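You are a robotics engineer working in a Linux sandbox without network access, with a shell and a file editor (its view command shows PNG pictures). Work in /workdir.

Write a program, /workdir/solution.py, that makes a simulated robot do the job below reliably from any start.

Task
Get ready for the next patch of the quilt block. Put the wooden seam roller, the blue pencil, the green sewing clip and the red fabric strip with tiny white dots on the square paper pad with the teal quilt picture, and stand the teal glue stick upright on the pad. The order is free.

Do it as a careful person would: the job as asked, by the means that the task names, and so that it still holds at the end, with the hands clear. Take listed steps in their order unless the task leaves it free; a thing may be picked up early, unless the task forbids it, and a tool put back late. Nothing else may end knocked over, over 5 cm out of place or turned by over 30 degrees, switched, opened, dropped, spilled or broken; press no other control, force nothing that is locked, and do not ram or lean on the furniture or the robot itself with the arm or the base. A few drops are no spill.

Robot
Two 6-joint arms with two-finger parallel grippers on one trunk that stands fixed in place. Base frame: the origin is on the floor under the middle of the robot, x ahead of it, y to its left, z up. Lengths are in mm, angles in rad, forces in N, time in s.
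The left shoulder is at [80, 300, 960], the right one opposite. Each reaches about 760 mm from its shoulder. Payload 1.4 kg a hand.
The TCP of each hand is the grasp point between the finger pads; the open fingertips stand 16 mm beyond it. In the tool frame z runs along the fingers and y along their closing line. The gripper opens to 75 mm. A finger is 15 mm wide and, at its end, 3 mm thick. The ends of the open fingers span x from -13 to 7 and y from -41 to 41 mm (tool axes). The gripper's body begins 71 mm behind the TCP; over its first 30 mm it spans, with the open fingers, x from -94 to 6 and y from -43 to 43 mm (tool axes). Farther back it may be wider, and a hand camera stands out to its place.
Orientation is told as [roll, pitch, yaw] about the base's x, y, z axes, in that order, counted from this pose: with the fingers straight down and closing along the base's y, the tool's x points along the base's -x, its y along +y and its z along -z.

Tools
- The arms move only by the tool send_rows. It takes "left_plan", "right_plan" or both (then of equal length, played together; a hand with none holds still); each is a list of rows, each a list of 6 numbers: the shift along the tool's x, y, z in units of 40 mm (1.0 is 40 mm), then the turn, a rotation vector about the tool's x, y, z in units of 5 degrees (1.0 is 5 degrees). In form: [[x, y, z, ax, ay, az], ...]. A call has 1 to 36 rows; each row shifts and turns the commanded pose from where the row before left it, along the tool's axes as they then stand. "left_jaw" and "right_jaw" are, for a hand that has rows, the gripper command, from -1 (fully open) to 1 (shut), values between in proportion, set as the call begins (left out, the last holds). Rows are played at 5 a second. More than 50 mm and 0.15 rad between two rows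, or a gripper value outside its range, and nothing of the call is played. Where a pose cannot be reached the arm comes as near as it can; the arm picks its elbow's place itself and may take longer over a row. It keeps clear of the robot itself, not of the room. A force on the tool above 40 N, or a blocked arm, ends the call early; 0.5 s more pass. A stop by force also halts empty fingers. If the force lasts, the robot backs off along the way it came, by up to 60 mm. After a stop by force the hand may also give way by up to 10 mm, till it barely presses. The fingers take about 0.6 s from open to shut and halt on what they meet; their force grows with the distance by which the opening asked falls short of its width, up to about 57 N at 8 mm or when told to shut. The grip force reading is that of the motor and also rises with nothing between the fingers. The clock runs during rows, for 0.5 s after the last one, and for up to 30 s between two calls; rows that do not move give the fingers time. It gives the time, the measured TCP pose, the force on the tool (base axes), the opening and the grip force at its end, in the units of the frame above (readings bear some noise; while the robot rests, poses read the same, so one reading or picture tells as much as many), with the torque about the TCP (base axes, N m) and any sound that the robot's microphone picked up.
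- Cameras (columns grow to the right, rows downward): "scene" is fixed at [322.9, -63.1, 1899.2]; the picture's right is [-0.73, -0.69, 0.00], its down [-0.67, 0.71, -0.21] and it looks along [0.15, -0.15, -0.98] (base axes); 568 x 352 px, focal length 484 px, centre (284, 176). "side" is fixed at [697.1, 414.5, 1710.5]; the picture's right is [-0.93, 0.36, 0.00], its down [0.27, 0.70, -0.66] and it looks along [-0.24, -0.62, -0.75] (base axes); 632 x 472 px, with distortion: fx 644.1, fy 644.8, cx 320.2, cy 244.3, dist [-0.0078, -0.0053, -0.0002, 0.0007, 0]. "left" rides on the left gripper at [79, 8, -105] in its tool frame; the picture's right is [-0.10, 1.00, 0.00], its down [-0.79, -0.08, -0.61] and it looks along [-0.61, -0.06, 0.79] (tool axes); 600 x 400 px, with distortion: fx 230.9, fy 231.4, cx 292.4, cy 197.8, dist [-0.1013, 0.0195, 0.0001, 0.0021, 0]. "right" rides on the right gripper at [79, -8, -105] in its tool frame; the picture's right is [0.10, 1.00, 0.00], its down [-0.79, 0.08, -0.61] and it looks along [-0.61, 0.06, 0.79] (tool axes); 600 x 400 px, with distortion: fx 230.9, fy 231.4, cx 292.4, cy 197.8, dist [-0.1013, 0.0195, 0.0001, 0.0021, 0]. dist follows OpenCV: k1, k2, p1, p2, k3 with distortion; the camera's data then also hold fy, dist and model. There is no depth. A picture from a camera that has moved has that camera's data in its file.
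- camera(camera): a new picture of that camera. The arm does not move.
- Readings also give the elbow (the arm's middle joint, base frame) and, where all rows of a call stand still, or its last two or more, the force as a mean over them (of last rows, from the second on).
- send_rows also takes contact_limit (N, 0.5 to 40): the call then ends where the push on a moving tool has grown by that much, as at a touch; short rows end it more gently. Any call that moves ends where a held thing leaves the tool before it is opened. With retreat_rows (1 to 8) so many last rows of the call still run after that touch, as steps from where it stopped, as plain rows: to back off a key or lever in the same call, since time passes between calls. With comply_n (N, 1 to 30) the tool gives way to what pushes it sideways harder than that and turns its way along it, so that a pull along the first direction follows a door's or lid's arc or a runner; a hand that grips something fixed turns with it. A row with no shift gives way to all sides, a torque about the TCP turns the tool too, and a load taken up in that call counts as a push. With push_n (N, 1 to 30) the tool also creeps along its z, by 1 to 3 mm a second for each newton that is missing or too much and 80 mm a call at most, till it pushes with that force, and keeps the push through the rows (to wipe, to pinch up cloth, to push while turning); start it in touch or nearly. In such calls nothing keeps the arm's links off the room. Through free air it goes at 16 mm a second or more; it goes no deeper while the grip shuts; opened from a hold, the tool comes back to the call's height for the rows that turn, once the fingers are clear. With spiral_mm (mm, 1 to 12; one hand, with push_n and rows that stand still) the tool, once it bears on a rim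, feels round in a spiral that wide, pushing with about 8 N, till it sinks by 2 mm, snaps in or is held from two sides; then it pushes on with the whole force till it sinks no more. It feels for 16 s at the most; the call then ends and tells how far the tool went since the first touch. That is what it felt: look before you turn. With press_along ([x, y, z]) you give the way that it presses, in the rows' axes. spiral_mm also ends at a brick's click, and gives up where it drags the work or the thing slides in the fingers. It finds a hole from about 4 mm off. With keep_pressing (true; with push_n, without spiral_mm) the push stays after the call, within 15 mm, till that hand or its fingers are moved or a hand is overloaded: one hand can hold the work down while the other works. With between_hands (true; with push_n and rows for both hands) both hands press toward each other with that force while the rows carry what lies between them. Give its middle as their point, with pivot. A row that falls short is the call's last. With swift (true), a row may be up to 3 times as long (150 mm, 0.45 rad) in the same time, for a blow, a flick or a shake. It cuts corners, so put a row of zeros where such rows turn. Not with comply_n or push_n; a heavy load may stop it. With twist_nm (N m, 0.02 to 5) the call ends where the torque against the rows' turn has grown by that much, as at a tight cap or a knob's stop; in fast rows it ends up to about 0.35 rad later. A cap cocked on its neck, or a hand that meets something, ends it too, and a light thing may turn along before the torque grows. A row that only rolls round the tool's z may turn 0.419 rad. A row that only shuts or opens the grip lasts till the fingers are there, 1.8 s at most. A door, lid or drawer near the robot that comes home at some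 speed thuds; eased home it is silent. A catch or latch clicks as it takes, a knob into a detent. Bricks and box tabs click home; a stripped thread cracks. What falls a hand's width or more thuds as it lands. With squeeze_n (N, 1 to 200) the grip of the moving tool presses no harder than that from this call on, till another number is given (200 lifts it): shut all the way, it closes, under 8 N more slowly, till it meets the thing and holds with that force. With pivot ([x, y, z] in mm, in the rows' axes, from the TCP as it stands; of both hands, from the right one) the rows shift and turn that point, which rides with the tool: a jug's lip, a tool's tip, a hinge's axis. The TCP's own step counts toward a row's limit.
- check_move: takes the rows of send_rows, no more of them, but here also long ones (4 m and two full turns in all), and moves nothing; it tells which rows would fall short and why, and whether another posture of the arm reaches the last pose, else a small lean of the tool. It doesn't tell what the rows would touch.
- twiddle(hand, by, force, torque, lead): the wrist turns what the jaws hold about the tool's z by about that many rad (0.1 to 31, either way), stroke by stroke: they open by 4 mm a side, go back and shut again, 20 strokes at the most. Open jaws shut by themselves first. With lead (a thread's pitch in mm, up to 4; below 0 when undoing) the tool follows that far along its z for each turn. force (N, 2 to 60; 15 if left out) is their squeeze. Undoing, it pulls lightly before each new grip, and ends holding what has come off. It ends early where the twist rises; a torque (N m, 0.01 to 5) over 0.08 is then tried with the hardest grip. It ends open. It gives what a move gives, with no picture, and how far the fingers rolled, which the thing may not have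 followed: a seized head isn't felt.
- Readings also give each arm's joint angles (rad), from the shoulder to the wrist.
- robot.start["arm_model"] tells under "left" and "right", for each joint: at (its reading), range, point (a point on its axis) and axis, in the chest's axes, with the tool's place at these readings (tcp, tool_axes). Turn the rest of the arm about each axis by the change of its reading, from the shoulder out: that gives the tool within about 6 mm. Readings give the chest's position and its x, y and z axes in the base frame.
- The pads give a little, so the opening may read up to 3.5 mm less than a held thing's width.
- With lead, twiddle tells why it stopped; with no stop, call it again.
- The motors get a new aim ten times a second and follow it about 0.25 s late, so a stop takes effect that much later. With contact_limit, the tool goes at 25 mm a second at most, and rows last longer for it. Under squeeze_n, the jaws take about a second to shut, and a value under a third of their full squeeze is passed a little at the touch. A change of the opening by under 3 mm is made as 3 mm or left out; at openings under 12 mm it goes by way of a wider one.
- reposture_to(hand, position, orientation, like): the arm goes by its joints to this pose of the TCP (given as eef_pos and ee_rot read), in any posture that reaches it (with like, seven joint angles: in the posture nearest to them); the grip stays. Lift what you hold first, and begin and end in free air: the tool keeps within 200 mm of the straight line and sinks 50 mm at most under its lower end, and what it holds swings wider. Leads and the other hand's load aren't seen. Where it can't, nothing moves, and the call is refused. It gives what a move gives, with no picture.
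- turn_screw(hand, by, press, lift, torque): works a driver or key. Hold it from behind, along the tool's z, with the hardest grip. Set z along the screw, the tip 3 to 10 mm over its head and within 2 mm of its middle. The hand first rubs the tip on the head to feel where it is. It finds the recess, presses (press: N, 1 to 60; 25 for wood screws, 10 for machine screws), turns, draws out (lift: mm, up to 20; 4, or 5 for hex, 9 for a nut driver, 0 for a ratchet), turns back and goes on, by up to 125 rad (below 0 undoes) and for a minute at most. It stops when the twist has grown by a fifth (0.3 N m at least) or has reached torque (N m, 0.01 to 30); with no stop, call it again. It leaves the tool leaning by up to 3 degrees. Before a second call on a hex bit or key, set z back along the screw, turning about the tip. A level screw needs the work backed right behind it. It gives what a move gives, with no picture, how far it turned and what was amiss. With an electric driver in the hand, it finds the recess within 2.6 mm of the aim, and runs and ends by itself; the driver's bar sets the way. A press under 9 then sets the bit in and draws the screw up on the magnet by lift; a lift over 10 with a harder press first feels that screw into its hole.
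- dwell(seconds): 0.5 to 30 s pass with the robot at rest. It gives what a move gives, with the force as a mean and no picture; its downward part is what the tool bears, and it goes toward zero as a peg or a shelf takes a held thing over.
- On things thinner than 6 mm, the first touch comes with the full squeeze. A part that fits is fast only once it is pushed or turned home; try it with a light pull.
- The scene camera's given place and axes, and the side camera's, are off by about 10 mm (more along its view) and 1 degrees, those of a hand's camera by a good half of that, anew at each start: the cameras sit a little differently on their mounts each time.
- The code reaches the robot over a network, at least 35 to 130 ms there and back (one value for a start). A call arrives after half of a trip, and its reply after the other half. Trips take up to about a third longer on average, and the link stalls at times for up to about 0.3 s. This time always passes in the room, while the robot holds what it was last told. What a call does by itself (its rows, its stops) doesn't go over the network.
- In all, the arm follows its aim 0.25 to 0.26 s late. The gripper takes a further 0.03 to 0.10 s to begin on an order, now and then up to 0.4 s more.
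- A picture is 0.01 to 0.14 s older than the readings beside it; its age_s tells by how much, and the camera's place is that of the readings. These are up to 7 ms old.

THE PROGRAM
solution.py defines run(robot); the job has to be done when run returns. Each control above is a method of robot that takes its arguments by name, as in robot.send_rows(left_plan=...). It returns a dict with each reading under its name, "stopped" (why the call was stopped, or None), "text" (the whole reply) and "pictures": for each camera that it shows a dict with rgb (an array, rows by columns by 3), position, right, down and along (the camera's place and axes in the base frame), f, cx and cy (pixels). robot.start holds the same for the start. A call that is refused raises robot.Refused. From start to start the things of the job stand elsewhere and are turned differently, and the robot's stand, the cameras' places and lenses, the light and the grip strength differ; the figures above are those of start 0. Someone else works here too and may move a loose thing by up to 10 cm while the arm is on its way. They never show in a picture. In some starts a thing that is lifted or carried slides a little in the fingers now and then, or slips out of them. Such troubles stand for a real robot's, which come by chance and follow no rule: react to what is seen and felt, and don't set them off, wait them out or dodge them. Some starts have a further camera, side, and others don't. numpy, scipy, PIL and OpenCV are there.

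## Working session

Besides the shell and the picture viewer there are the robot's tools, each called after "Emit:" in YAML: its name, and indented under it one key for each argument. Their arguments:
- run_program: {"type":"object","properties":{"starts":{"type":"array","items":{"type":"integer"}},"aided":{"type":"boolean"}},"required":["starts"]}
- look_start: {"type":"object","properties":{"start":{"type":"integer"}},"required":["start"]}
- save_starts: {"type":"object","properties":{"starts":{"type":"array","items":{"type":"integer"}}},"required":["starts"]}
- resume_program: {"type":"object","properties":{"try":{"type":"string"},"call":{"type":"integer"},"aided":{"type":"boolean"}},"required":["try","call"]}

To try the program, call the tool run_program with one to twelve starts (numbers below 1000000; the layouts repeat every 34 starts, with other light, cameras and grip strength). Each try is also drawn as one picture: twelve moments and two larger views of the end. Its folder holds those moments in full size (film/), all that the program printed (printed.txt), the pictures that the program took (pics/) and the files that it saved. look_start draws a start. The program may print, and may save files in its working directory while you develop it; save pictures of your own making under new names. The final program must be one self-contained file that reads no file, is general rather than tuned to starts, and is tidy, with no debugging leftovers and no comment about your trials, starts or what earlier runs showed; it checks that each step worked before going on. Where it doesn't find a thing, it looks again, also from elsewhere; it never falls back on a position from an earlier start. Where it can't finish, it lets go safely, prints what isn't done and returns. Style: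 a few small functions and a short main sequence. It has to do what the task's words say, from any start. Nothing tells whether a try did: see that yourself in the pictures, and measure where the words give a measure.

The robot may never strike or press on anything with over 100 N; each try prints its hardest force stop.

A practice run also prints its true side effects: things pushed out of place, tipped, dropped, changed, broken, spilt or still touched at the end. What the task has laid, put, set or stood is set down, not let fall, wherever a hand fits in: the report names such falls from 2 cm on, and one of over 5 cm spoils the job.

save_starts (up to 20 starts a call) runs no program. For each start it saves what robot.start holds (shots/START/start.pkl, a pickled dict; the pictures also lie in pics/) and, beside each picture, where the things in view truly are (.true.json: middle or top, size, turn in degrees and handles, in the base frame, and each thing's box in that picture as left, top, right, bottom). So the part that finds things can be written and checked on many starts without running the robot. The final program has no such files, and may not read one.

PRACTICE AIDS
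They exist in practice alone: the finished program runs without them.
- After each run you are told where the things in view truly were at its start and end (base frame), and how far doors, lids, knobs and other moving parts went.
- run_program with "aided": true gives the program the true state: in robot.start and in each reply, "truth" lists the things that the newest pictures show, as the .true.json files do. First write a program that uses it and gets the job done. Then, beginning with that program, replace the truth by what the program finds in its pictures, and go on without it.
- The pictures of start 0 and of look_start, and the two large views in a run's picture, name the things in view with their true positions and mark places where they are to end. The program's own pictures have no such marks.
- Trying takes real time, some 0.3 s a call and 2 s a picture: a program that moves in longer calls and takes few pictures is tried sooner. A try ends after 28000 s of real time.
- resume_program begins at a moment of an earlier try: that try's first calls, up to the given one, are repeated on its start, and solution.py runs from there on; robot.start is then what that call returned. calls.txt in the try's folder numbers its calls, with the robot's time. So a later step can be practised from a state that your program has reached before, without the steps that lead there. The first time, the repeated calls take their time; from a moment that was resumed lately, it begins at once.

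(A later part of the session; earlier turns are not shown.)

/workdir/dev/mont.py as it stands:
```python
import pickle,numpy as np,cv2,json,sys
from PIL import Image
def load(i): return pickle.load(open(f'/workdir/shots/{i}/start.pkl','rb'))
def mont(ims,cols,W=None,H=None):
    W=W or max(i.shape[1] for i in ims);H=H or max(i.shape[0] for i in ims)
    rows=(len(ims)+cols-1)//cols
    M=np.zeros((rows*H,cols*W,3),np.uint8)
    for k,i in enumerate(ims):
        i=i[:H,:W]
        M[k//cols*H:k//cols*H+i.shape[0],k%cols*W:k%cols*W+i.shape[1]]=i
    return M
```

```bash
cd /workdir/dev; cat p_things.py p_arm.py
```

```text
# ---------------------------------------------------------------- the things

def rod(*stations):
    """Corner points of a round body along x, from (x, radius) pairs."""
    ring = unit(np.arange(12) * np.pi / 6)
    return np.array([[x, *(radius * spoke)] for x, radius in stations for spoke in ring])


def box(*spans):
    return np.array(list(product(*spans)), float)


def beads(start, end, radius):
    """Overlapping balls (x, y, z, radius) along a line."""
    count = int(np.ceil(np.linalg.norm(np.subtract(end, start)) / max(radius, 12))) + 1
    return np.c_[np.linspace(start, end, count), np.full(count, radius)]


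def carried(balls, place, axes):
    """Balls given in a frame of their own, at one or many poses of that frame."""
    middles = place[..., None, :] + balls[:, :3] @ np.swapaxes(axes, -1, -2)
    return at_height(middles, balls[:, 3])


def gap(balls, others):
    """How far sets of balls keep beside or above other balls."""
    if not len(others):
        return np.full(balls.shape[:-2], np.inf)
    x, y, z, radius = (balls[..., i, None].astype(np.float32) for i in range(4))
    others = others.astype(np.float32)
    apart = np.maximum(np.hypot(x - others[:, 0], y - others[:, 1]), z - others[:, 2])
    return (apart - radius - others[:, 3]).min((-1, -2))


@dataclass(eq=False)
class Kind:
    """A thing's looks and build. Its x runs along it, and its origin is where it is gripped."""
    name: str
    hue: float          # degrees, of its coloured parts
    hue_span: float
    saturation: float   # the least that counts in full
    parts: list         # corner points of its coloured parts
    balls: np.ndarray   # fill its whole body
    rest: float         # height of its origin when it lies
    width: tuple        # least and greatest reading of the opening when it is held
    opening: float      # of the fingers as they come down on it


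STRIP = Kind("fabric strip", -3, 16, 0.30, [box((-46, 46), (-17, 17), (0, 1))],
             np.r_[beads((-40, -10, 0), (40, -10, 0), 9), beads((-40, 10, 0), (40, 10, 0), 9)], 0.5, (0.5, 9), 26)
CLIP = Kind("sewing clip", 135, 24, 0.16, [np.r_[box([-17], (-5, 5), (8, 10)), box((5, 16), (-5, 5), (-1, 2))]],
            beads((-11, 0, 0), (11, 0, 0), 7), 4, (5, 20), 32)
PENCIL = Kind("pencil", -137, 24, 0.09, [rod((-69, 3.8), (69, 3.8))],
              beads((-82, 0, 0), (82, 0, 0), 4), 4, (3, 11), 28)
ROLLER = Kind("seam roller", 32, 11, 0.22,
              [rod((-72, 8), (-5, 13), (18, 9)), rod((-19, 15), (19, 15))[:, [1, 0, 2]] + [53, 0, 2]],
              np.r_[beads((-61, 0, 0), (25, 0, 0), 13), beads((53, -11, 2), (53, 11, 2), 15)], 12.5, (17, 31), 50)
GLUE = Kind("glue stick", 186, 22, 0.26, [rod((13, 12.5), (47, 12.5))],
            beads((-38, 0, 0), (36, 0, 0), 13), 12.5, (18, 29), 65)
KINDS = STRIP, CLIP, PENCIL, ROLLER, GLUE       # flat things first, so that little is carried over a high one
GLUE_FOOT = 50.0                                # from the glue stick's origin to its foot


@dataclass
class Thing:
    """A thing at rest; with arrays for xy, yaw and ground it stands for many poses."""
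    kind: Kind
    xy: np.ndarray
    yaw: float
    upright: bool = False
    ground: float = TABLE

    @property
    def place(self):
        return at_height(self.xy, self.ground + (GLUE_FOOT if self.upright else self.kind.rest))

    @property
    def axes(self):
        return turn(2, self.yaw) @ turn(1, -np.pi / 2 * self.upright)

    def points(self, own):
        return self.place[..., None, :] + own @ np.swapaxes(self.axes, -1, -2)

    def balls(self):
        return carried(self.kind.balls, self.place, self.axes)

    def margin(self, pad):
        """How far all of it lies inside the pad's outline."""
        balls = self.balls()
        return (pad.margin(balls[..., :2]) - balls[..., 3]).min(-1)

    def on(self, pad):
        return replace(self, ground=np.where(pad.margin(self.xy) > 0, PAD_TOP, TABLE))

    def __getitem__(self, index):
        return replace(self, xy=self.xy[index], yaw=self.yaw[index])


# ---------------------------------------------------------------- finding things

WORK_LOW, WORK_HIGH = np.array([230.0, -650.0]), np.array([740.0, 680.0])
SEEN, CLEARLY_SEEN = 0.45, 0.65     # contrasts between a thing's outline and its surroundings


def ramp(value, low, high):
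    return np.clip((value - low) / (high - low), 0, 1)


def evidence(view, kind):
    """The view in grey: 1 in the thing's colour, 0 in another, and a half where the hand is in the way."""
    rgb = view.rgb.reshape(-1, 3)[::7]
    plain = rgb[rgb.min(1) > 0.65 * rgb.max(1)]
    white = np.median(plain[plain.sum(1) >= np.percentile(plain.sum(1), 60)], 0)
    r, g, b = cv2.split(cv2.GaussianBlur(view.rgb, (0, 0), 0.6) / white)
    value, chroma = np.maximum(np.maximum(r, g), b), (r - (g + b) / 2) + 0.866j * (g - b)
    saturation = abs(chroma) / (value + 0.1)
    off_hue = abs(wrap(np.degrees(np.angle(chroma)) - kind.hue, 360)) / kind.hue_span
    grey = ramp(off_hue, 1.2, 0.7) * ramp(saturation / kind.saturation, 0.4, 1)
    return replace(view, rgb=np.where((value < 0.33) & (saturation < 0.12), 0.5, grey).astype(np.float32))


def stencil(outlines, shape, rim):
    """Weights that take the mean inside some outlines, less the mean in a rim around them."""
    inner = np.zeros(shape, np.uint8)
    for outline in outlines:
        cv2.fillConvexPoly(inner, cv2.convexHull(np.round(outline * 16).astype(np.int32)), 1, cv2.LINE_8, 4)
    outer = cv2.dilate(inner, np.ones((2 * rim + 1,) * 2, np.uint8)) - inner
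    return (inner / max(inner.sum(), 1) - outer / max(outer.sum(), 1)).astype(np.float32)


def contrast(seen, thing):
    """How well a thing's outline in this pose matches the evidence, up to 1."""
    depth = (thing.place - seen.place) @ seen.axes[:, 2]
    outlines = [seen.pixels(thing.points(part)) for part in thing.kind.parts]
    low, high = np.vstack(outlines).min(0), np.vstack(outlines).max(0)
    if depth < 50 or (high - low).max() > 500:
        return 0.0
    pixel = max(depth / seen.lens[0, 0], 0.5)
    zoom = pixel / 0.7                          # the window has about 0.7 mm to a pixel
    low, size = low - 12 / zoom, ((high - low) * zoom + 24).astype(int)
    window = cv2.warpAffine(seen.rgb, np.c_[np.eye(2), -low] * zoom, tuple(size), borderValue=0.5)
    return float((window * stencil([(outline - low) * zoom for outline in outlines], window.shape, 10)).sum())


def refine(seen, thing, pad):
    """Shifts and turns a thing till its outline matches best: (contrast, thing)."""
    best = contrast(seen, thing), thing
    reach = max(abs(thing.kind.parts[0][:, 0]))
    for step in (8, 4, 2, 1):
        for _ in range(8):
            start = best[1]
            for angle in rad([0, 180, 90, 270]):
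                tried = replace(best[1], xy=best[1].xy + step * unit(best[1].yaw + angle)).on(pad)
                best = max(best, (contrast(seen, tried), tried), key=itemgetter(0))
            for angle in () if thing.upright else (step / reach, -step / reach, np.pi):
                tried = replace(best[1], yaw=best[1].yaw + angle)
                best = max(best, (contrast(seen, tried), tried), key=itemgetter(0))
            if best[1] is start:
                break
    return best


def guesses(seen, kind, upright, pad, step=3.0):
    """The likeliest few poses of a thing anywhere on the table, from the evidence seen from above."""
    spots, yaws = grid(WORK_LOW, WORK_HIGH, step), [0.0] if upright else rad(np.arange(0, 360, 10))
    model = Thing(kind, np.zeros(2), 0.0, upright)
    top = seen.colours(at_height(spots, model.points(kind.parts[0])[:, 2].mean()))
    scores = np.array([cv2.filter2D(top, -1, stencil(
        [replace(model, yaw=yaw).points(part)[:, :2] / step + 30 for part in kind.parts], (61, 61), 3)) for yaw in yaws])
    best = scores.max(0)
    for _ in range(4):
        peak = np.unravel_index(best.argmax(), best.shape)
        if best[peak] > 0.15:
            yield Thing(kind, spots[peak], yaws[scores[:, peak[0], peak[1]].argmax()], upright).on(pad)
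        best[np.linalg.norm(spots - spots[peak], axis=-1) < 40] = 0


def bright_red(view, thing):
    """Tells the dotted strip from the darker, leafy one by its red against the surroundings."""
    inner, around = (view.colours(thing.points(at_height(grid(-half, half, 2), 0)))[..., 0]
                     for half in (np.array([30, 8]), np.array([60, 40])))
    return np.median(inner) > 0.72 * np.percentile(around, 70)


def find(view, kind, last, pad):
    """A thing in a picture, near its last pose or else anywhere; None if it does not show."""
    seen, found = evidence(view, kind), []
    if last:
        score, thing = refine(seen, last, pad)
        if score > SEEN and np.linalg.norm(thing.xy - last.xy) < 25:
            return thing
    for upright in {False, kind is GLUE}:
        found += [refine(seen, guess, pad) for guess in guesses(seen, kind, upright, pad)]
    found = [(score + 0.1 * thing.upright, thing) for score, thing in found
             if score > CLEARLY_SEEN and (kind is not STRIP or bright_red(view, thing))]
    return max(found, key=itemgetter(0))[1] if found else None
# ---------------------------------------------------------------- moving an arm

TRAVEL = 1045.0                                 # height of the TCP that clears the glue stick
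PARKED = np.array([1.0, 0.1, 1.45, 1.25, 0, 0])
WIDE = 75.0


def glide(base, start, end, step):
    """Poses from start to end that swing about the shoulder and ease in and out, at most step apart."""
    ends = []
    for place, axes in start, end:
        offset = place[:2] - base[:2]
        bearing = np.arctan2(offset[1], offset[0])
        angles = Rotation.from_matrix(turn(2, -bearing) @ axes @ FINGERS_DOWN).as_euler("ZYX")
        ends.append(np.r_[bearing, np.linalg.norm(offset), place[2], angles])
    change = ends[1] - ends[0]
    length = max(np.linalg.norm(change[:3] * [max(ends[0][1], ends[1][1]), 1, 1]),
                 300 * np.linalg.norm([change[0] + change[3], change[4], change[5]]))
    share = (1 - np.cos(np.linspace(0, np.pi, int(length / step * np.pi / 2) + 2)[1:])) / 2
    bearing, out, z, heading, pitch, lean = (ends[0] + share[:, None] * change).T
    return at_height(base[:2] + unit(bearing) * out[:, None], z), tool_axes(bearing + heading, -pitch, lean)


def raised(pose, height):
    return pose[0] + height * UP, pose[1]


class Arm:
    """One arm. Its poses are in the table frame: the readings, put right by the errors measured."""

    def __init__(self, robot, side):
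        self.robot, self.side = robot, side
        points = robot.start["arm_model"][side]["point"]
        self.read_base = np.array(robot.start["chest position"]) + [*points[0][:2], points[1][2]]
        self.errors = np.zeros(15)              # of the joints, the shoulder's place and the camera's mount
        self.read(robot.start)
        self.aim = self.reading
        camera = View.of(robot.start["pictures"][side])
        place, axes = forward(self.read_base, self.reading)
        self.camera = replace(camera, place=(camera.place - place) @ axes, axes=axes.T @ camera.axes)

    def read(self, reply):
        axes = Rotation.from_euler("xyz", reply[self.side + "_ee_rot"]).as_matrix() @ FINGERS_DOWN
        self.reading = inverse(self.read_base, np.array(reply[self.side + "_eef_pos"], float), axes)
        self.opening = reply[self.side + "_grip_width"]

    @property
    def base(self):
        return self.read_base + self.errors[6:9]

    @property
    def pose(self):
        return self.pose_at(self.reading)

    def pose_at(self, joints):
        return forward(self.base, joints + self.errors[:6])

    def joints_for(self, pose):
        return inverse(self.base, *pose) - self.errors[:6]

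    def view(self, rgb, joints, errors):
        place, axes = forward(self.read_base + errors[6:9], joints + errors[:6])
        camera = self.camera.nudged(errors[9:])
        return replace(camera, rgb=rgb, place=place + axes @ camera.place, axes=axes @ camera.axes)

    def look(self):
        return self.view(photo(self.robot, self.side).rgb, self.reading, self.errors)

    def play(self, path, opening=None, **options):
        """Follows a path of joint angles; False if the robot stopped on the way."""
        places, axes = forward(self.read_base, np.array([self.aim, *path]))
        shifts = np.einsum("ni,nij->nj", np.diff(places, axis=0), axes[:-1])
        rows = np.c_[shifts / 40, np.degrees(rotvec(np.swapaxes(axes[:-1], 1, 2) @ axes[1:])) / 5]
        jaw = {} if opening is None else {self.side + "_jaw": 1 - 2 * opening / WIDE}
        for part in np.array_split(rows, (len(rows) + 35) // 36):
            reply = self.robot.send_rows(**{self.side + "_plan": part.tolist()}, **jaw, **options)
            self.read(reply)
            if reply["stopped"] or "out of reach" in reply["text"]:
                self.aim = self.reading
                return False
        self.aim = path[-1]
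        return True

    def move(self, *poses, step=30, opening=None):
        """Goes through poses, or as near to them as the joints allow."""
        stops = [self.pose_at(self.aim), *poses]
        path = np.vstack([self.joints_for(glide(self.base, a, b, step)) for a, b in zip(stops, stops[1:])])
        excess = path[:, 2] - np.clip(path[:, 2], JOINT_LOW[2], JOINT_HIGH[2])
        path = np.clip(path + excess[:, None] * [0, 0.5, -1, 0.5, 0, 0], JOINT_LOW, JOINT_HIGH)
        return self.play([*path, path[-1]], opening)

    def shift(self, offset, step=10):
        place, axes = self.pose_at(self.aim)
        return self.move((place + offset, axes), step=step)

    def settle(self, place):
        """Takes out what the soft joints leave between the tool and a place."""
        for _ in range(3):
            miss = place - self.pose[0]
            if not 1.5 < np.linalg.norm(miss) < 40 or not self.shift(miss):
                break

    def lag(self):
        return self.pose[0][2] - self.pose_at(self.aim)[0][2]

    def touch_down(self, pose, press):
        """Lowers the tool to a pose, and on till it lags by press more than in free air: a light touch."""
        self.move(raised(pose, 22), step=10)
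        free = self.lag()
        self.settle(pose[0] + 8 * UP)
        free, depth = max(free, self.lag()), self.pose[0][2] - pose[0][2] + press
        for _ in range(4):
            if depth < 1.5 or not self.shift(-depth * UP, step=5):
                break
            depth = press + free - self.lag()

    def grip(self, opening):
        self.play([self.aim] * 6, opening)

    def rise(self):
        place, axes = self.pose_at(self.aim)
        if place[2] < TRAVEL - 20:
            self.move((np.r_[place[:2], TRAVEL - 10], axes), step=20)

    def park(self):
        parked = PARKED * [np.sign(self.base[1]), 1, 1, 1, 1, 1]
        if abs(self.reading - parked).max() > 0.1:
            self.rise()
            self.move(self.pose_at(parked), step=40, opening=WIDE)


def photo(robot, camera):
    return View.of(robot.camera(camera=camera)["pictures"][camera])


def lookouts(arm, target, count):
    """Unlike poses, high over the table, from which the hand camera sees a spot short of the fingers."""
    bearing = np.arctan2(*(target - arm.base[:2])[::-1])
    heading, tilt, lean, short, aside = (values.ravel() for values in np.meshgrid(
        bearing + rad(np.arange(-75, 76, 25)), rad([0, 10, 20, 30]), rad([-12, 0, 12]),
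        np.arange(-40, 330, 30.0), [-60.0, 0, 60]))
    axes = tool_axes(heading, tilt, lean)
    place = at_height(target - unit(bearing) * short[:, None] + unit(bearing + np.pi / 2) * aside[:, None], TRAVEL)
    joints = arm.joints_for((place, axes))
    pixel = arm.camera.pixels(np.einsum("ni,nij->nj", [*target, TABLE] - place, axes))
    joints = joints[(joint_room(joints) > 0) & (place[:, 0] < 560) & (abs(pixel - [295, 115]) < [150, 45]).all(1)]
    chosen = []
    while len(chosen) < min(count, len(joints)):
        apart = np.linalg.norm((joints[:, None] - (chosen or [joints.mean(0)])) * [1, 1, 1, 1, 1.5, 0.7], axis=2).min(1)
        chosen.append(joints[apart.argmax() if chosen else apart.argmin()])
    return [arm.pose_at(joints) for joints in chosen]


# ---------------------------------------------------------------- measuring an arm's errors

ERROR_SIZES = np.r_[rad([1.5, 2.5, 2.5, 3, 2, 2]), 25, 25, 4, 8, 8, 8, rad([0.7] * 3)]


def find_fingertips(pictures, camera):
    """Pixels of the two open fingertips: what stays dark in all pictures is the hand."""
    bright = cv2.GaussianBlur(np.max([rgb.max(-1) for rgb in pictures], 0), (0, 0), 0.6)
    tips = []
    for u, v in camera.pixels(FINGERTIPS).astype(int):
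        patch = cv2.resize(bright[v - 50:v + 60, u - 50:u + 50], None, fx=4, fy=4, interpolation=cv2.INTER_CUBIC)
        dark = patch <= 0.4 * np.percentile(patch, 70) + 0.6 * np.percentile(patch, 3)
        _, labels, stats, _ = cv2.connectedComponentsWithStats(dark.astype(np.uint8))
        rows, columns = np.nonzero(labels == 1 + stats[1:, 4].argmax())
        tip = np.array([columns[rows < rows.min() + 4].mean(), rows.min()])
        tips.append((tip + 0.5) / 4 - 0.5 + [u - 50, v - 50])
    return np.array(tips)


def sight_pad(view, pad, rough):
    """The view with its camera moved to where the pad's print says that it is, or None."""
    leans = rad([-6, -3, 0, 3, 6] if rough else [0])
    tries = [view.nudged(np.array([0, 0, 0, a, b, 0])) for a in leans for b in leans]
    reach = 90 if rough else 24
    matches = [match_cover(v, pad.middle - reach, pad.middle + reach, pad.yaw + rad([-4, 0, 4]), 3.0) for v in tries]
    best = (0.5, None)
    for i in np.argsort([-score for score, _ in matches])[:3]:
        seen = matches[i][1]
        back = turn(2, pad.yaw - seen.yaw)
        guess = replace(view, place=back @ (view.place - [*seen.middle, 0]) + [*pad.middle, 0],
                        axes=back @ tries[i].axes)
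        fitted, _, share = fit_cover(guess, pad, (30, rad(5)), (0, 0))
        best = max(best, (share, fitted), key=itemgetter(0))
    return best[1]


def fit_errors(arm, sightings, tips=None):
    """Sets the arm's errors so that they explain where its camera was, and where it sees the fingertips."""
    def misfit(x):
        errors, parts = x * ERROR_SIZES, [x]
        if tips is not None:
            parts.append((arm.camera.nudged(errors[9:]).pixels(FINGERTIPS) - tips).ravel() / 0.4)
        for joints, true in sightings:
            view = arm.view(None, joints, errors)
            parts += [view.place - true.place, rotvec(view.axes @ true.axes.T) / rad(0.15)]
        return np.concatenate(parts)

    arm.errors = least_squares(misfit, arm.errors / ERROR_SIZES, loss="soft_l1", f_scale=2).x * ERROR_SIZES


def calibrate(arm, pad):
    """Looks at the bare pad from several postures to learn the arm's errors."""
    sightings, pictures = [], []
    for pose in lookouts(arm, pad.middle, 10):
        arm.move(pose, step=40, opening=WIDE)
        view = arm.look()
        pictures.append(view.rgb)
        true = (len(sightings) > 1 and sight_pad(view, pad, False)) or sight_pad(view, pad, True)
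        if true:
            sightings.append((arm.reading, true))
            fit_errors(arm, sightings)
        if len(sightings) == 6:
            break
    if len(pictures) > 2:
        fit_errors(arm, sightings, find_fingertips(pictures, arm.camera))
    arm.park()
```

```bash
cd /workdir/dev; cat p_plan.py p_main.py
```

```text
# ---------------------------------------------------------------- planning a move

LOWEST_TIP, PAD_MIDDLE = np.array([7.0, 0.0, 16.0]), np.array([0.0, 0.0, 4.0])
BULK = np.array([[79, 0, -105, 18], [-72, -20, -92, 23], [-72, 20, -92, 23], [-15, 0, -100, 35]], float)
OUT_OF_REACH = 1000.0


def hand_balls(opening):
    """The fingers, the camera and the gripper's body, in the tool's axes."""
    finger = np.array([[2, 1, 11, 5], [-2, 4, -6, 8], [-4, 9, -28, 12], [-5, 12, -55, 15]]) + [0, opening / 2, 0, 0]
    return np.r_[finger, finger * [1, -1, 1, 1], BULK]


@dataclass
class Hold:
    """A thing's origin and axes in the tool's axes; with arrays it stands for many ways to hold it."""
    origin: np.ndarray
    axes: np.ndarray

    def tool_pose(self, thing):
        axes = thing.axes @ np.swapaxes(self.axes, -1, -2)
        return thing.place - (axes @ self.origin[..., None])[..., 0], axes

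    def __getitem__(self, index):
        return Hold(self.origin[index], self.axes[index])


@dataclass
class Move:
    arm: Arm
    thing: Thing
    skew: float         # the fingers come down turned by this much, and bring the thing into line
    hold: Hold
    goal: Thing


def holds(thing):
    """Ways to hold a thing across its length, and what each costs."""
    toppled = thing.kind is GLUE and not thing.upright
    tilts = np.arange(-35 if toppled else 0, 61 if thing.upright else 51, 5)
    side, tilt, lean = (values.ravel() for values in np.meshgrid(
        [0] if thing.upright else [0, 180], tilts, [0] if thing.kind is GLUE else [-9, 0, 9]))
    tool = tool_axes(rad(side), rad(tilt), rad(lean))
    origin = np.broadcast_to(PAD_MIDDLE if thing.upright else LOWEST_TIP + thing.kind.rest * tool[:, 2] * [1, 0, 1],
                             (len(tool), 3))
    return Hold(origin, np.swapaxes(tool, 1, 2) @ replace(thing, yaw=0.0).axes), ((tilt - 12) / 25) ** 2 + abs(lean) / 6


def crowding(room, wanted):
    """A cost that grows as some room falls short of what is wanted."""
    return 20 * np.maximum(1 - room / wanted, 0) ** 2


def reach_costs(arm, hold, things, obstacles):
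    """The cost of each hold (rows) at each pose of a thing (columns), by the room of the joints and the hand."""
    place, axes = hold[:, None].tool_pose(things)
    room = np.minimum(*(joint_room(arm.joints_for(raised((place, axes), height))) for height in (0, 40)))
    costs, within = np.full(room.shape, OUT_OF_REACH), room > 0.02
    balls = carried(hand_balls(things.kind.opening), place[within], axes[within])
    over_table = (balls[:, -len(BULK):, 2] - BULK[:, 3]).min(1) - PAD_TOP
    costs[within] = (0.1 * crowding(room[within], 0.25) + crowding(gap(balls, obstacles), 8)
                     + crowding(over_table, 8) + OUT_OF_REACH * (over_table < 0))
    return costs


def spots_on_pad(kind, pad, random):
    """A sample of the poses in which a thing is wholly on the pad, and what each costs."""
    u, v, angle = (values.ravel() for values in np.meshgrid(*[np.arange(-81, 82, 4.5)] * 2, np.arange(0, 360, 15)))
    spots = Thing(kind, pad.outward(np.c_[u, v]), pad.yaw + rad(angle), kind is GLUE, PAD_TOP)
    spots = spots[random.permutation(np.flatnonzero(spots.margin(pad) > 5))[:500]]
    return spots, 0.4 * crowding(spots.margin(pad), 18) + crowding(pad.margin(spots.xy), 36)


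def spots_on_table(thing, scene, pad, random):
    """A sample of poses beside the pad where the scene camera sees bare table."""
    spots = Thing(thing.kind, random.uniform((320, -400), (540, 400), (2500, 2)), random.uniform(-np.pi, np.pi, 2500),
                  thing.upright)
    around = spots.balls()[:, :, None, :2] + 30 * unit(np.arange(6) * np.pi / 3)
    shade = scene.colours(at_height(around.reshape(len(around), -1, 2), TABLE)).min(-1)
    bare = (shade > 0.75 * np.median(shade)).all(1) & (pad.margin(around) < 0).all((1, 2))
    return spots[np.flatnonzero(bare)[:500]]


def moves_to(thing, goals, arms, obstacles):
    """The cost of bringing a thing straight to each goal, and a function that gives that move."""
    hold, hold_costs = holds(thing)
    skews = np.arange(-180, 180, 10) if thing.upright else np.arange(-24, 25, 8)
    skewed = replace(thing, xy=np.tile(thing.xy, (len(skews), 1)), yaw=thing.yaw + rad(skews))
    picks = np.array([reach_costs(arm, hold, skewed, obstacles) for arm in arms]) + (not thing.upright) * (skews / 9) ** 2
    arm_hold_costs = picks.min(2) + hold_costs
    usable = [np.flatnonzero(costs < min(OUT_OF_REACH, costs.min() + 8)) for costs in arm_hold_costs]
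    ways = [(a, h) for a in range(len(arms)) for h in usable[a]]
    costs = np.vstack([arm_hold_costs[a, usable[a], None] + reach_costs(arm, hold[usable[a]], goals, obstacles)
                       for a, arm in enumerate(arms)] + [np.full(len(goals.xy), 2 * OUT_OF_REACH)])

    def move(index):
        a, h = ways[costs[:, index].argmin()]
        return Move(arms[a], thing, rad(skews[picks[a, h].argmin()]), hold[h], goals[index])

    return costs.min(0) + crowding(gap(goals.balls(), obstacles), 12), move


def onward_costs(thing, spots, goals, arms, obstacles):
    """The cost of taking a thing on from each spot to the best goal."""
    hold, hold_costs = holds(thing)
    there, onward = (np.vstack([reach_costs(arm, hold, poses, obstacles) for arm in arms]) for poses in (spots, goals))
    there += np.tile(hold_costs, len(arms))[:, None]
    return (there + onward.min(1)[:, None]).min(0)


def share_out(options, random):
    """Picks one spot for each thing, all cheap and clear of each other; options are (spots, costs)."""
    balls, best = [spots.balls() for spots, _ in options], (np.inf, None)
    for _ in range(12):
        chosen, totals = {}, {}
        for i in [*random.permutation(len(options))] * 3:
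            others = np.vstack([np.zeros((0, 4))] + [balls[j][k] for j, k in chosen.items() if j != i])
            costs = options[i][1] + 0.5 * crowding(gap(balls[i] * [1, 1, 0, 1], others), 20)
            chosen[i] = (costs + (i not in chosen) * random.uniform(0, 3, len(costs))).argmin()
            totals[i] = costs[chosen[i]]
        best = min(best, (sum(totals.values()), chosen), key=itemgetter(0))
    return best[1]


def plan(job, todo):
    """A move for the first thing to do that leaves room for the rest: onto the pad, or else within reach of it."""
    options, movers = [], []
    for i, thing in enumerate(todo):
        goals, costs = spots_on_pad(thing.kind, job.pad, job.random)
        direct, move = moves_to(thing, goals, job.arms, job.obstacles(*todo[:i + 1]))
        options.append((goals, costs + direct * (direct.min() < OUT_OF_REACH)))
        movers.append((direct, move))
    (direct, move), (goals, _) = movers[0], options[0]
    index = share_out(options, job.random)[0]
    if direct[index] < OUT_OF_REACH:
        return move(index)
    thing, obstacles = todo[0], job.obstacles(todo[0])
    spots = spots_on_table(thing, job.scene, job.pad, job.random)
    costs, move = moves_to(thing, spots, job.arms, obstacles)
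    costs += onward_costs(thing, spots, goals, job.arms, obstacles)
    return move(costs.argmin()) if len(costs) and costs.min() < OUT_OF_REACH else None
# ---------------------------------------------------------------- the job

class Job:
    """The robot, and what is known of the table."""

    def __init__(self, robot):
        self.robot, self.random = robot, np.random.default_rng(0)
        self.arms = [Arm(robot, "left"), Arm(robot, "right")]
        self.scene = self.pad = None
        self.things = dict.fromkeys(KINDS)

    def obstacles(self, *but):
        kinds = [thing.kind for thing in but]
        return np.vstack([np.zeros((0, 4))] + [t.balls() for t in self.things.values() if t and t.kind not in kinds])

    def park(self):
        for arm in self.arms:
            arm.park()

    def done(self, kind):
        thing = self.things[kind]
        return bool(thing) and thing.upright == (kind is GLUE) and thing.margin(self.pad) > (0 if thing.upright else -8)


def find_pad(job):
    """Finds the pad, and sets the scene camera right by its print."""
    for _ in range(3):
        job.park()
        view = photo(job.robot, "scene")
        _, pad = match_cover(view, WORK_LOW, WORK_HIGH, rad(np.arange(0, 360, 6)))
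        job.scene, job.pad, share = fit_cover(view, pad, (12, rad(1)), (100, 1))
        if share > 0.4:
            return True
    return False


def follow_pad(job):
    """Takes a new scene picture with the arms out of the way, and keeps up with the pad."""
    job.park()
    job.scene = replace(job.scene, rgb=photo(job.robot, "scene").rgb)
    _, match = match_cover(job.scene, job.pad.middle - 130, job.pad.middle + 130, rad(np.arange(0, 360, 6)))
    (_, old, old_share), (_, new, new_share) = (fit_cover(job.scene, pad, (0, 0), (10, 0.1)) for pad in (job.pad, match))
    job.pad = new if new_share > old_share + 0.1 else old


def search(job, kind):
    """Looks for a thing with the hand cameras: where it last was, then all over the table."""
    last = job.things[kind]
    sweep = sorted(np.array(list(product((400.0, 560.0), np.arange(-450, 500, 150)))),
                   key=lambda spot: np.linalg.norm(spot - (last.xy if last else job.pad.middle)))
    for spot, count in [*([(last.xy, 3)] if last else []), *((spot, 1) for spot in sweep)]:
        arm, other = job.arms if spot[1] > 0 else job.arms[::-1]
        other.park()
        for pose in lookouts(arm, spot, count):
            arm.move(pose, step=40, opening=WIDE)
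            thing = find(arm.look(), kind, last, job.pad)
            if thing:
                return thing
    return None


def survey(job, kinds):
    follow_pad(job)
    for kind in kinds:
        job.things[kind] = find(job.scene, kind, job.things[kind], job.pad) or search(job, kind)
    job.park()


def overlook(pose):
    """A pose at travel height from which the hand camera sees what is at a pose of the tool."""
    heading, pitch, _ = Rotation.from_matrix(pose[1] @ FINGERS_DOWN).as_euler("ZYX")
    return np.r_[pose[0][:2] - 30 * unit(heading), TRAVEL], tool_axes(heading, np.clip(-pitch, rad(12), rad(30)))


def approach(job, move):
    """Comes down on a thing, looking twice on the way. Gives it as the fingers will turn it, or None if it is gone."""
    arm, planned = move.arm, move.thing
    thing = replace(planned, yaw=planned.yaw + move.skew)
    for near in False, True:
        pose = move.hold.tool_pose(thing)
        arm.move(raised(pose, 80 if thing.upright else 45) if near else overlook(pose), opening=WIDE)
        job.things[thing.kind] = seen = find(arm.look(), thing.kind, job.things[thing.kind], job.pad)
        if not seen or seen.upright != planned.upright:
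            return None
        turned = 0 if seen.upright else wrap(seen.yaw - planned.yaw, np.pi)
        if np.linalg.norm(seen.xy - planned.xy) > 25 or abs(turned) > rad(20):
            return None
        thing = replace(seen, yaw=planned.yaw + turned + move.skew)
    return thing


def holding(arm, kind):
    return kind.width[0] <= arm.opening <= kind.width[1]


def pick(arm, thing, hold):
    """Shuts the fingers on a thing. Gives the hold that came of it, or None if they missed."""
    pose = hold.tool_pose(thing)
    arm.grip(thing.kind.opening)
    if thing.upright:
        arm.move(raised(pose, 4), step=12)
        arm.settle(pose[0])
    else:
        arm.touch_down(pose, 8 if thing.kind is STRIP else 4)
    arm.grip(0)
    place, axes = arm.pose
    return Hold((thing.place - place) @ axes * [1, 0, 1], hold.axes) if holding(arm, thing.kind) else None


def carry(arm, hold, goal, obstacles):
    """Takes the held thing over its goal, as low as clears what lies on the way."""
    start, end = arm.pose, hold.tool_pose(goal)
    load = np.r_[hand_balls(arm.opening), carried(goal.kind.balls, hold.origin, hold.axes)]
    for lift in 22, 30, 40, 55, 80, 120:
        stops = raised(start, lift + PAD_TOP - TABLE), raised(end, lift + PAD_TOP - goal.ground)
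        balls = carried(load, *glide(arm.base, *stops, 20))
        if min(gap(balls, obstacles).min(), (balls[..., 2] - balls[..., 3]).min() - PAD_TOP) > 15:
            break
    return arm.move(stops[0], step=8) and holding(arm, goal.kind) and arm.move(stops[1], step=18)


def transfer(job, move):
    """Does one move, and looks at what came of it."""
    arm, kind, goal = move.arm, move.thing.kind, move.goal
    thing = approach(job, move)
    if not thing:
        return
    hold = pick(arm, thing, move.hold)
    if hold:
        if not carry(arm, hold, goal, job.obstacles(thing)):
            goal = replace(thing, xy=(arm.pose[0] + arm.pose[1] @ hold.origin)[:2]).on(job.pad)
        if holding(arm, kind):
            arm.touch_down(hold.tool_pose(goal), 4)
    arm.grip(kind.opening)
    pose = arm.pose
    arm.move(raised(pose, 55), step=10)
    arm.move(overlook(pose), opening=WIDE)
    expected = goal if hold else thing
    job.things[kind] = find(arm.look(), kind, expected, job.pad) or expected


def work(job):
    if not find_pad(job):
        return
    for arm in job.arms:
        calibrate(arm, job.pad)
    tries = dict.fromkeys(KINDS, 7)
    while True:
        survey(job, [kind for kind in KINDS if job.things[kind] or tries[kind] == 7])
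        todo = [job.things[kind] for kind in KINDS if job.things[kind] and tries[kind] and not job.done(kind)]
        if not todo:
            return
        tries[todo[0].kind] -= 1
        move = plan(job, todo)
        if move:
            transfer(job, move)


def run(robot):
    job = Job(robot)
    work(job)
    job.park()
    left = [kind.name for kind in KINDS if not job.done(kind)]
    print("Not on the pad: " + ", ".join(left) if left else "All five things are on the pad.")
```

```bash
cd /workdir/dev; cat dbg.py lib.py e5.py tplan.py; ls /workdir/runs
```

```text
# ================= DEV ONLY
import pickle,time as _time
np.set_printoptions(precision=1,suppress=True,linewidth=220)
LOG=[];ST=dict(truth={},t=0,job=None,tp=None,pad0=None,out=open('dbg.txt','w'))
def P(*a):print('%6.1f'%ST['t'],*a,file=ST['out'],flush=True)
class Spy:
    def __init__(s,r):s.r=r;s.start=r.start;s.Refused=r.Refused;s.note(r.start)
    def note(s,o):
        if o.get('time_s') is not None:ST['t']=o['time_s']
        if o.get('truth'):
            ST['truth']={t['name']:t for t in o['truth']}
            if ST['tp'] is None and 'foundation paper pad' in ST['truth']:
                t=ST['truth']['foundation paper pad'];ST['tp']=Pad(np.array(t['centre'][:2]),rad(t['yaw']))
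        return o
    def camera(s,**k):return s.note(s.r.camera(**k))
    def send_rows(s,**k):
        o=s.note(s.r.send_rows(**k));ST['reply']=o
        ex=[l for l in o['text'].split('\n') if l and not l.startswith(('left_','right_','chest','time_s','left joints','right joints'))]
        if o['stopped'] or ex:P('   STOP',o['stopped'],ex)
        return o
def _true(kind):
    t=ST['truth'].get({'fabric strip':'dotted fabric strip'}.get(kind.name,kind.name))
    if not t or ST['tp'] is None or ST['pad0'] is None:return None
    y=rad(t.get('yaw',0))+ST['pad0'].yaw-ST['tp'].yaw;xy=ST['pad0'].outward(ST['tp'].inward(np.array(t['centre'][:2])))
    if 'own_corners' in t:
        c=np.array(t['own_corners'])[:,:2];d=c[2]+c[3]-c[0]-c[1];y=np.arctan2(d[1],d[0])+ST['pad0'].yaw-ST['tp'].yaw
    return xy+(kind is ROLLER)*10*unit(y),y,t
def _keep(tag,view,**k):
    LOG.append(dict(tag=tag,view=dict(view.__dict__,rgb=cv2.imencode('.png',view.rgb.astype(np.uint8))[1]),truth=ST['truth'],t=ST['t'],**k));return len(LOG)-1
def _wrap(name):
    def deco(f):
        g=globals()[name];globals()[name]=lambda *a,**k:f(g,*a,**k)
    return deco
def _d(t):return t and dict(t.__dict__,kind=t.kind.name)
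@_wrap('find')
def _(g,view,kind,last,pad,*a):
    r=g(view,kind,last,pad,*a);sc=view.place[2]>1400;tr=_true(kind)
    i=_keep('find',view,kind=kind.name,last=_d(last),pad=pad.__dict__,true=tr,got=_d(r),scene=sc) if not sc or kind is STRIP else -1
    s='  find#%d %s %s:'%(i,'scene' if sc else 'hand',kind.name.split()[-1]);bad=r is None
    if r:
        s+=' %s %4.0f%s c%.2f m%.0f'%(r.xy,np.degrees(wrap(r.yaw)),' up'*r.upright,contrast(evidence(view,kind),r),r.margin(pad))
        if tr:
            e=(r.xy-tr[0])@turn(2,tr[1])[:2,:2];s+=' err %s %.0f'%(e,np.degrees(wrap(r.yaw-tr[1],2*np.pi if kind is ROLLER else np.pi))*(not r.upright));bad=np.linalg.norm(e)>9
    else:s+=' NONE true %s'%(tr and (tr[0],np.degrees(tr[1]).round(),tr[2]['centre'][2],tr[2].get('tilt')),)
    if bad or not sc:P(s+' <<<<'*int(bad))
    return r
@_wrap('find_pad')
def _(g,job):
    r=g(job);ST['job']=job;ST['pad0']=job.pad;P('pad',job.pad.middle,np.degrees(job.pad.yaw),r);return r
@_wrap('follow_pad')
def _(g,job):
    p=job.pad;r=g(job)
    if np.linalg.norm(job.pad.middle-p.middle)>2:P('PAD MOVED',job.pad.middle-p.middle,np.degrees(job.pad.yaw-p.yaw))
    return r
@_wrap('sight_pad')
def _(g,view,pad,rough):
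    r=g(view,pad,rough);ST.setdefault('sights',[]).append('Rn'[not rough] if r else '-')
    if not r:_keep('nosight',view,pad=pad.__dict__)
    return r
@_wrap('fit_errors')
def _(g,arm,sightings,tips=None):
    g(arm,sightings,tips)
    if tips is not None:
        res=[(np.linalg.norm(arm.view(None,j,arm.errors).place-t.place),np.degrees(np.linalg.norm(rotvec(arm.view(None,j,arm.errors).axes@t.axes.T)))) for j,t in sightings]
        P('cal',arm.side,''.join(ST.pop('sights')),'res',np.max(res,0) if res else None,'tips',abs(arm.camera.nudged(arm.errors[9:]).pixels(FINGERTIPS)-tips).max().round(1),np.degrees(arm.errors[:6]),arm.errors[6:12],np.degrees(arm.errors[12:]))
@_wrap('plan')
def _(g,job,todo):
    m=g(job,todo)
    if not m:P('NO PLAN',todo[0]);return m
    a=Rotation.from_matrix(m.hold.tool_pose(m.thing)[1]@FINGERS_DOWN).as_euler('ZYX',degrees=True)
    P('PLAN',m.thing.kind.name,m.arm.side,'tilt %.0f lean %.0f skew %.0f'%(-a[1],a[2],np.degrees(m.skew)),m.thing.xy,'->',m.goal.xy,'%.0f m%.0f'%(np.degrees(wrap(m.goal.yaw)),m.goal.margin(job.pad)))
    return m
_td=Arm.touch_down
def _t(s,pose,press,*a):
    r=_td(s,pose,press,*a);P('  touch err',s.pose[0]-pose[0],'lag',s.pose[0]-s.pose_at(s.aim)[0],'w',s.opening);return r
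Arm.touch_down=_t
def _peek(tag,kind):
    if PEEK:
        ST['job'].robot.camera(camera='scene');tr=_true(kind);a=ST['arm']
        if tr:P('  %s TRUE'%tag,tr[0],'%.0f'%np.degrees(wrap(tr[1])),{k:tr[2][k] for k in('tilt','foot_top_z','top_z','lies_open') if k in tr[2]},'tool',a.pose[0])
        _keep(tag,a.look(),kind=kind.name,true=_true(kind),pose=a.pose,opening=a.opening)
@_wrap('pick')
def _(g,arm,thing,hold):
    ST['arm']=arm;h=g(arm,thing,hold);P('  pick w',arm.opening,ST['reply'][arm.side+'_finger_force'],h and h.origin-hold.origin);return h
@_wrap('carry')
def _(g,arm,hold,goal,*a):
    r=g(arm,hold,goal,*a);P('  carried',r,'w',arm.opening,'over',arm.pose[0]-hold.tool_pose(goal)[0]);_peek('carried',goal.kind);return r
_run=run
def run(robot):
    t0=_time.time()
    try:_run(Spy(robot))
    finally:
        pickle.dump(LOG,open('log.pkl','wb'));print('sim %.0f s, real %.0f s'%(ST['t'],_time.time()-t0))
PEEK=True
from mont import *
import time
for f in ('p_head','p_view','p_pad','p_kin','p_things','p_arm','p_plan','p_main'): exec(open(f'/workdir/dev/{f}.py').read())
np.set_printoptions(precision=2,suppress=True,linewidth=200)
def V(d): 
    d=dict(d);d['rgb']=np.asarray(d['rgb'],np.float32);return View(**d)
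KN={k.name:k for k in KINDS}
def logs(run):
    import glob
    L=pickle.load(open(glob.glob(f'/workdir/runs/{run}/log.pkl')[0],'rb'))
    for l in L:
        l['view']=V(dict(l['view'],rgb=cv2.imdecode(l['view']['rgb'],1)))
        for k in('last','got'):
            if l.get(k):l[k]=Thing(**dict(l[k],kind=KN[l[k]['kind']]))
        if l.get('pad'):l['pad']=Pad(**l['pad'])
    return L
def outline(view,thing,im=None,col=(255,0,255),z=1):
    im=cv2.resize(view.rgb.astype(np.uint8),None,fx=z,fy=z,interpolation=cv2.INTER_CUBIC) if im is None else im
    if thing:
        for p in thing.kind.parts:cv2.polylines(im,[cv2.convexHull(np.round(((view.pixels(thing.points(p))+.5)*z-.5)*16).astype(np.int32))],True,col,1,cv2.LINE_AA,4)
    return im
def zoom(view,thing,r=50,z=3,others=(),at=None):
    im=outline(view,thing,z=z)
    for o in others:outline(view,o,im,(255,255,0),z)
    u=((view.pixels(thing.place if at is None else at))*z).astype(int);im=cv2.copyMakeBorder(im,*[r*z+1000]*4,0)
    return im[u[1]+1000:u[1]+1000+2*r*z,u[0]+1000:u[0]+1000+2*r*z]

def _run(robot):
    job=Job(robot);find_pad(job)
    t=find(job.scene,STRIP,None,job.pad);home=t
    arm=job.arms[0 if t.xy[1]>0 else 1];ST['arm']=arm
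    calibrate(arm,job.pad)
    bearing=np.arctan2(*(t.xy-arm.base[:2])[::-1]);side=1 if wrap(bearing-t.yaw,np.pi)>0 else -1
    VAR=[('A',26,0,8,0),('B',26,0,20,0),('C',28,0,2,8),('D',50,0,12,0),('E',40,40,12,0),('F',40,40,2,8),('G',18,0,14,0),('H',50,0,2,8)]
    for name,op,skew,press,push in VAR*2:
        def pose_for(t):
            hd=bearing+wrap(t.yaw-bearing,np.pi)+side*rad(skew)
            for tilt in range(10,51,5):
                R=tool_axes(hd,rad(tilt));p=np.r_[t.xy,900.5]-R@LOWEST_TIP
                if joint_room(arm.joints_for((p+40*UP,R)))>0.12:break
            return (p,R),tilt
        pose,tilt=pose_for(t)
        arm.move(raised(pose,50),opening=WIDE);seen=find(arm.look(),STRIP,t,job.pad)
        if not seen:P('lost');break
        t=seen;pose,tilt=pose_for(t);arm.grip(op)
        arm.touch_down(pose,press);lag=arm.lag();t0=ST['t']
        if push:
            kw=dict(push_n=push,press_along=(-UP@pose[1]).tolist())
            arm.play([arm.aim]*8,**kw);P('   pushed',arm.pose[0]-pose[0],ST['reply'][arm.side+'_force'])
            arm.play([arm.aim]*6,0,**kw);arm.aim=arm.reading
        else:arm.grip(0)
        w=arm.opening;f=ST['reply'][arm.side+'_finger_force'];dt=ST['t']-t0;e=arm.pose[0]-pose[0]
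        _keep('closed'+name,arm.look())
        arm.move(raised(pose,45),step=8)
        P('RES',name,'tilt',tilt,'lag %.0f'%lag,'w',w,f,'dt %.1f'%dt,'err',e,'lifted',arm.opening,'OK' if arm.opening>0.5 else 'fail')
        if arm.opening>0.5:
            dyaw=wrap(home.yaw-t.yaw,np.pi);p2=(np.r_[home.xy,900.5]-turn(2,dyaw)@pose[1]@LOWEST_TIP,turn(2,dyaw)@pose[1])
            arm.touch_down(p2,2);t=home;pose=p2
        arm.grip(30);arm.move(raised(pose,30),step=10)
    job.park()
from lib import *
S=pickle.load(open('scene.pkl','rb'))
NAMES={'fabric strip':'dotted fabric strip'}
class R: pass
def mkjob(i):
    r=R();r.start=load(i);job=Job(r)
    v,pad,T=S[i];job.scene=V(v);job.pad=pad=Pad(**pad)
    tp=T['foundation paper pad'];tp=Pad(np.array(tp['centre'][:2]),rad(tp['yaw']))
    for a in job.arms:a.errors[6:8]=pad.middle-tp.middle
    for k in KINDS:
        t=T[NAMES.get(k.name,k.name)];xy=pad.outward(tp.inward(np.array(t['centre'][:2])));y=rad(t.get('yaw',-6))+pad.yaw-tp.yaw
        job.things[k]=Thing(k,xy+(k is ROLLER)*10*unit(y),y,k is GLUE)
    return job
def draw(job):
    im=np.full((260,260,3),255,np.uint8);P=lambda xy:tuple(np.round((job.pad.middle-xy)[::-1]+130).astype(int))
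    cv2.polylines(im,[np.array([P(job.pad.outward(PAD_HALF*s)) for s in([1,1],[1,-1],[-1,-1],[-1,1])])],True,(0,0,0))
    for t,c in zip(job.things.values(),((255,0,0),(0,180,0),(0,0,255),(200,130,50),(0,150,150))):
        for b in t.balls():cv2.circle(im,P(b[:2]),int(b[3]),c,-1)
    return im
def simulate(job):
    s=''
    for _ in range(9):
        todo=[job.things[k] for k in KINDS if not job.done(k)]
        if not todo:break
        m=plan(job,todo)
        if not m:s+=' NOPLAN '+todo[0].kind.name;break
        a=Rotation.from_matrix(m.hold.tool_pose(m.thing)[1]@FINGERS_DOWN).as_euler('ZYX',degrees=True)
        pl,ax=m.hold.tool_pose(m.goal);g=gap(carried(hand_balls(m.thing.kind.opening),pl,ax),job.obstacles(m.thing))
        s+=' | %s %s t%2.0f l%2.0f s%3.0f m%3.0f g%3.0f'%(m.thing.kind.name.split()[-1][:3],m.arm.side[0],-a[1],a[2],np.degrees(m.skew)*(not m.thing.upright),m.goal.margin(job.pad),g)
        job.things[m.thing.kind]=m.goal
    return s
if __name__=='__main__':
    ims=[]
    for i in range(20):
        job=mkjob(i);t0=time.time();s=simulate(job);print('%2d'%i,s,'%.1fs'%(time.time()-t0));ims.append(draw(job))
    Image.fromarray(mont(ims,7)).save('z.png')
002_start1
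003_start11
003_start16
003_start8
004_start16
005_start16
006_start16
007_start0
007_start1
007_start12
007_start19
007_start2
007_start3
007_start5
007_start7
008_start12
008_start19
008_start3
008_start7
```

View /workdir/start0/pics/000_scene.png

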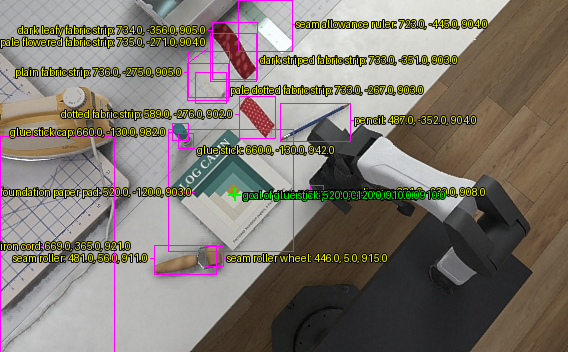

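```bash
cd /workdir/runs; ls 007_start3 007_start3/pics | head -40; cat 007_start3/dbg.txt; tail -5 007_start3/calls.txt | cut -c1-1500; cat /workdir/dev/mont.py
```

```text
007_start3:
calls.txt
dbg.txt
film
film.png
log.pkl
pics
printed.txt
solution.py

007_start3/pics:
000_left.json
000_left.png
000_right.json
000_right.png
000_scene.json
000_scene.png
000_side.json
000_side.png
004_scene.json
004_scene.png
006_left.json
006_left.png
009_left.json
009_left.png
012_left.json
012_left.png
014_left.json
014_left.png
017_left.json
017_left.png
019_left.json
019_left.png
024_right.json
024_right.png
026_right.json
026_right.png
029_right.json
029_right.png
032_right.json
   7.0 pad [416.6 193.9] 223.94518190203797 True
  36.1 cal left RRnnnn res [6.2 1.5] tips 0.2 [ 1.5  0.7 -0.4  0.1 -2.1  2.7] [ 8.3 -9.2  2.4 -1.1  0.5  8.9] [ 0.2 -0.5  0.1]
  80.0 cal right RRnnn-R res [38.2  4.7] tips 2.6 [-0.  -0.2  1.5  3.1 -2.4  2.5] [23.3 -2.4 -2.  -4.7 -5.2 -0.2] [ 0.1 -0.1  0.8]
  87.1 PLAN fabric strip left tilt 40 lean 0 skew 0 [552.9 -32.9] -> [474.5 224.7] 134 m10
  99.9   find#2 hand strip: [553.6 -35. ]  172 c0.86 m-211 err [ 2.2 -0.5] -2
 101.9   find#3 hand strip: [553.6 -35. ]  172 c0.84 m-211 err [ 2.2 -0.5] -2
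 112.8   touch err [ 4.9 -3.8  2.6] lag [ 4.1 -4.2  6.3] w 26.1
 119.5   pick w 0.0 21.4 None
 126.2   find#4 hand strip: [556.8 -33.4]  172 c0.87 m-212 err [ 2.5 -0.8] -1
 135.1 PLAN fabric strip left tilt 40 lean 0 skew 0 [556.2 -30.3] -> [400.  152.8] 149 m22
 147.1   find#6 hand strip: [556.8 -33.4]  172 c0.87 m-212 err [ 2.5 -0.8] -1
 149.1   find#7 hand strip: [556.8 -33.4]  172 c0.84 m-212 err [ 2.5 -0.8] -1
 157.3   touch err [ 4.1 -2.8  2.4] lag [ 2.7 -3.2  4.6] w 26.1
 159.6   pick w 0.0 40.6 None
 166.3   find#8 hand strip: [557.8 -33.6]  168 c0.85 m-215 err [ 1.6 -1. ] -1
 175.2 PLAN fabric strip left tilt 40 lean 0 skew 0 [557.5 -30.5] -> [359.9 220.3] -136 m17
 187.0   find#10 hand strip: [558.  -32.6]  168 c0.87 m-214 err [ 1.6 -0. ] -1
 189.0   find#11 hand strip: [557.1 -32.4]  168 c0.85 m-213 err [ 0.6 -0. ] -1
 198.6   touch err [ 6.8 -5.3  2.3] lag [ 5.4 -6.1  7.2] w 26.1
 205.2   pick w 0.0 0.9 None
 212.0   find#12 hand strip: [562.  -33.4]  171 c0.85 m-216 err [ 1.6 -1. ] -2
 220.8 PLAN fabric strip left tilt 40 lean 0 skew 0 [561.4 -30.3] -> [425.6 158.7] 104 m15
 232.9   find#14 hand strip: [562.  -33.4]  172 c0.85 m-216 err [ 1.7 -0.9] -1
 234.9   find#15 hand strip: [561.2 -32.3]  172 c0.83 m-215 err [0.7 0.1] -1
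 242.2   touch err [ 3.1 -3.   2.5] lag [ 1.9 -3.7  3. ] w 26.1
 248.9   pick w 0.0 25.8 None
 255.6   find#16 hand strip: [565.1 -32.8]  175 c0.84 m-217 err [ 1.7 -0.4] -1
 264.4 PLAN fabric strip left tilt 40 lean 0 skew 0 [565.3 -30.8] -> [467.6 193. ] 89 m12
 276.4   find#18 hand strip: [565.1 -32.8]  175 c0.85 m-217 err [ 1.7 -0.4] -1
 278.5   find#19 hand strip: [564.1 -32.7]  174 c0.83 m-217 err [ 0.7 -0.4] -2
 285.4   touch err [ 3.  -2.2  2.4] lag [ 2.7 -2.7  1.9] w 26.1
 287.8   pick w 1.6 44.9 [3.2 0.  0.4]
 299.6   carried True w 1.6 over [-0.8 -2.5 31.5]
 299.6   carried TRUE [467.6 188.8] -77 {'top_z': 950.0, 'lies_open': 0.64} tool [466.9 193.3 957.3]
 305.4   touch err [ 1.  -0.6 -2.8] lag [ 1.1 -2.9  9.7] w 1.6
122 302.5 s send_rows
123 304.4 s send_rows
124 305.4 s send_rows
125 307.4 s send_rows
126 310.5 s send_rows
import pickle,numpy as np,cv2,json,sys
from PIL import Image
def load(i): return pickle.load(open(f'/workdir/shots/{i}/start.pkl','rb'))
def mont(ims,cols,W=None,H=None):
    W=W or max(i.shape[1] for i in ims);H=H or max(i.shape[0] for i in ims)
    rows=(len(ims)+cols-1)//cols
    M=np.zeros((rows*H,cols*W,3),np.uint8)
    for k,i in enumerate(ims):
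        i=i[:H,:W]
        M[k//cols*H:k//cols*H+i.shape[0],k%cols*W:k%cols*W+i.shape[1]]=i
    return M
```

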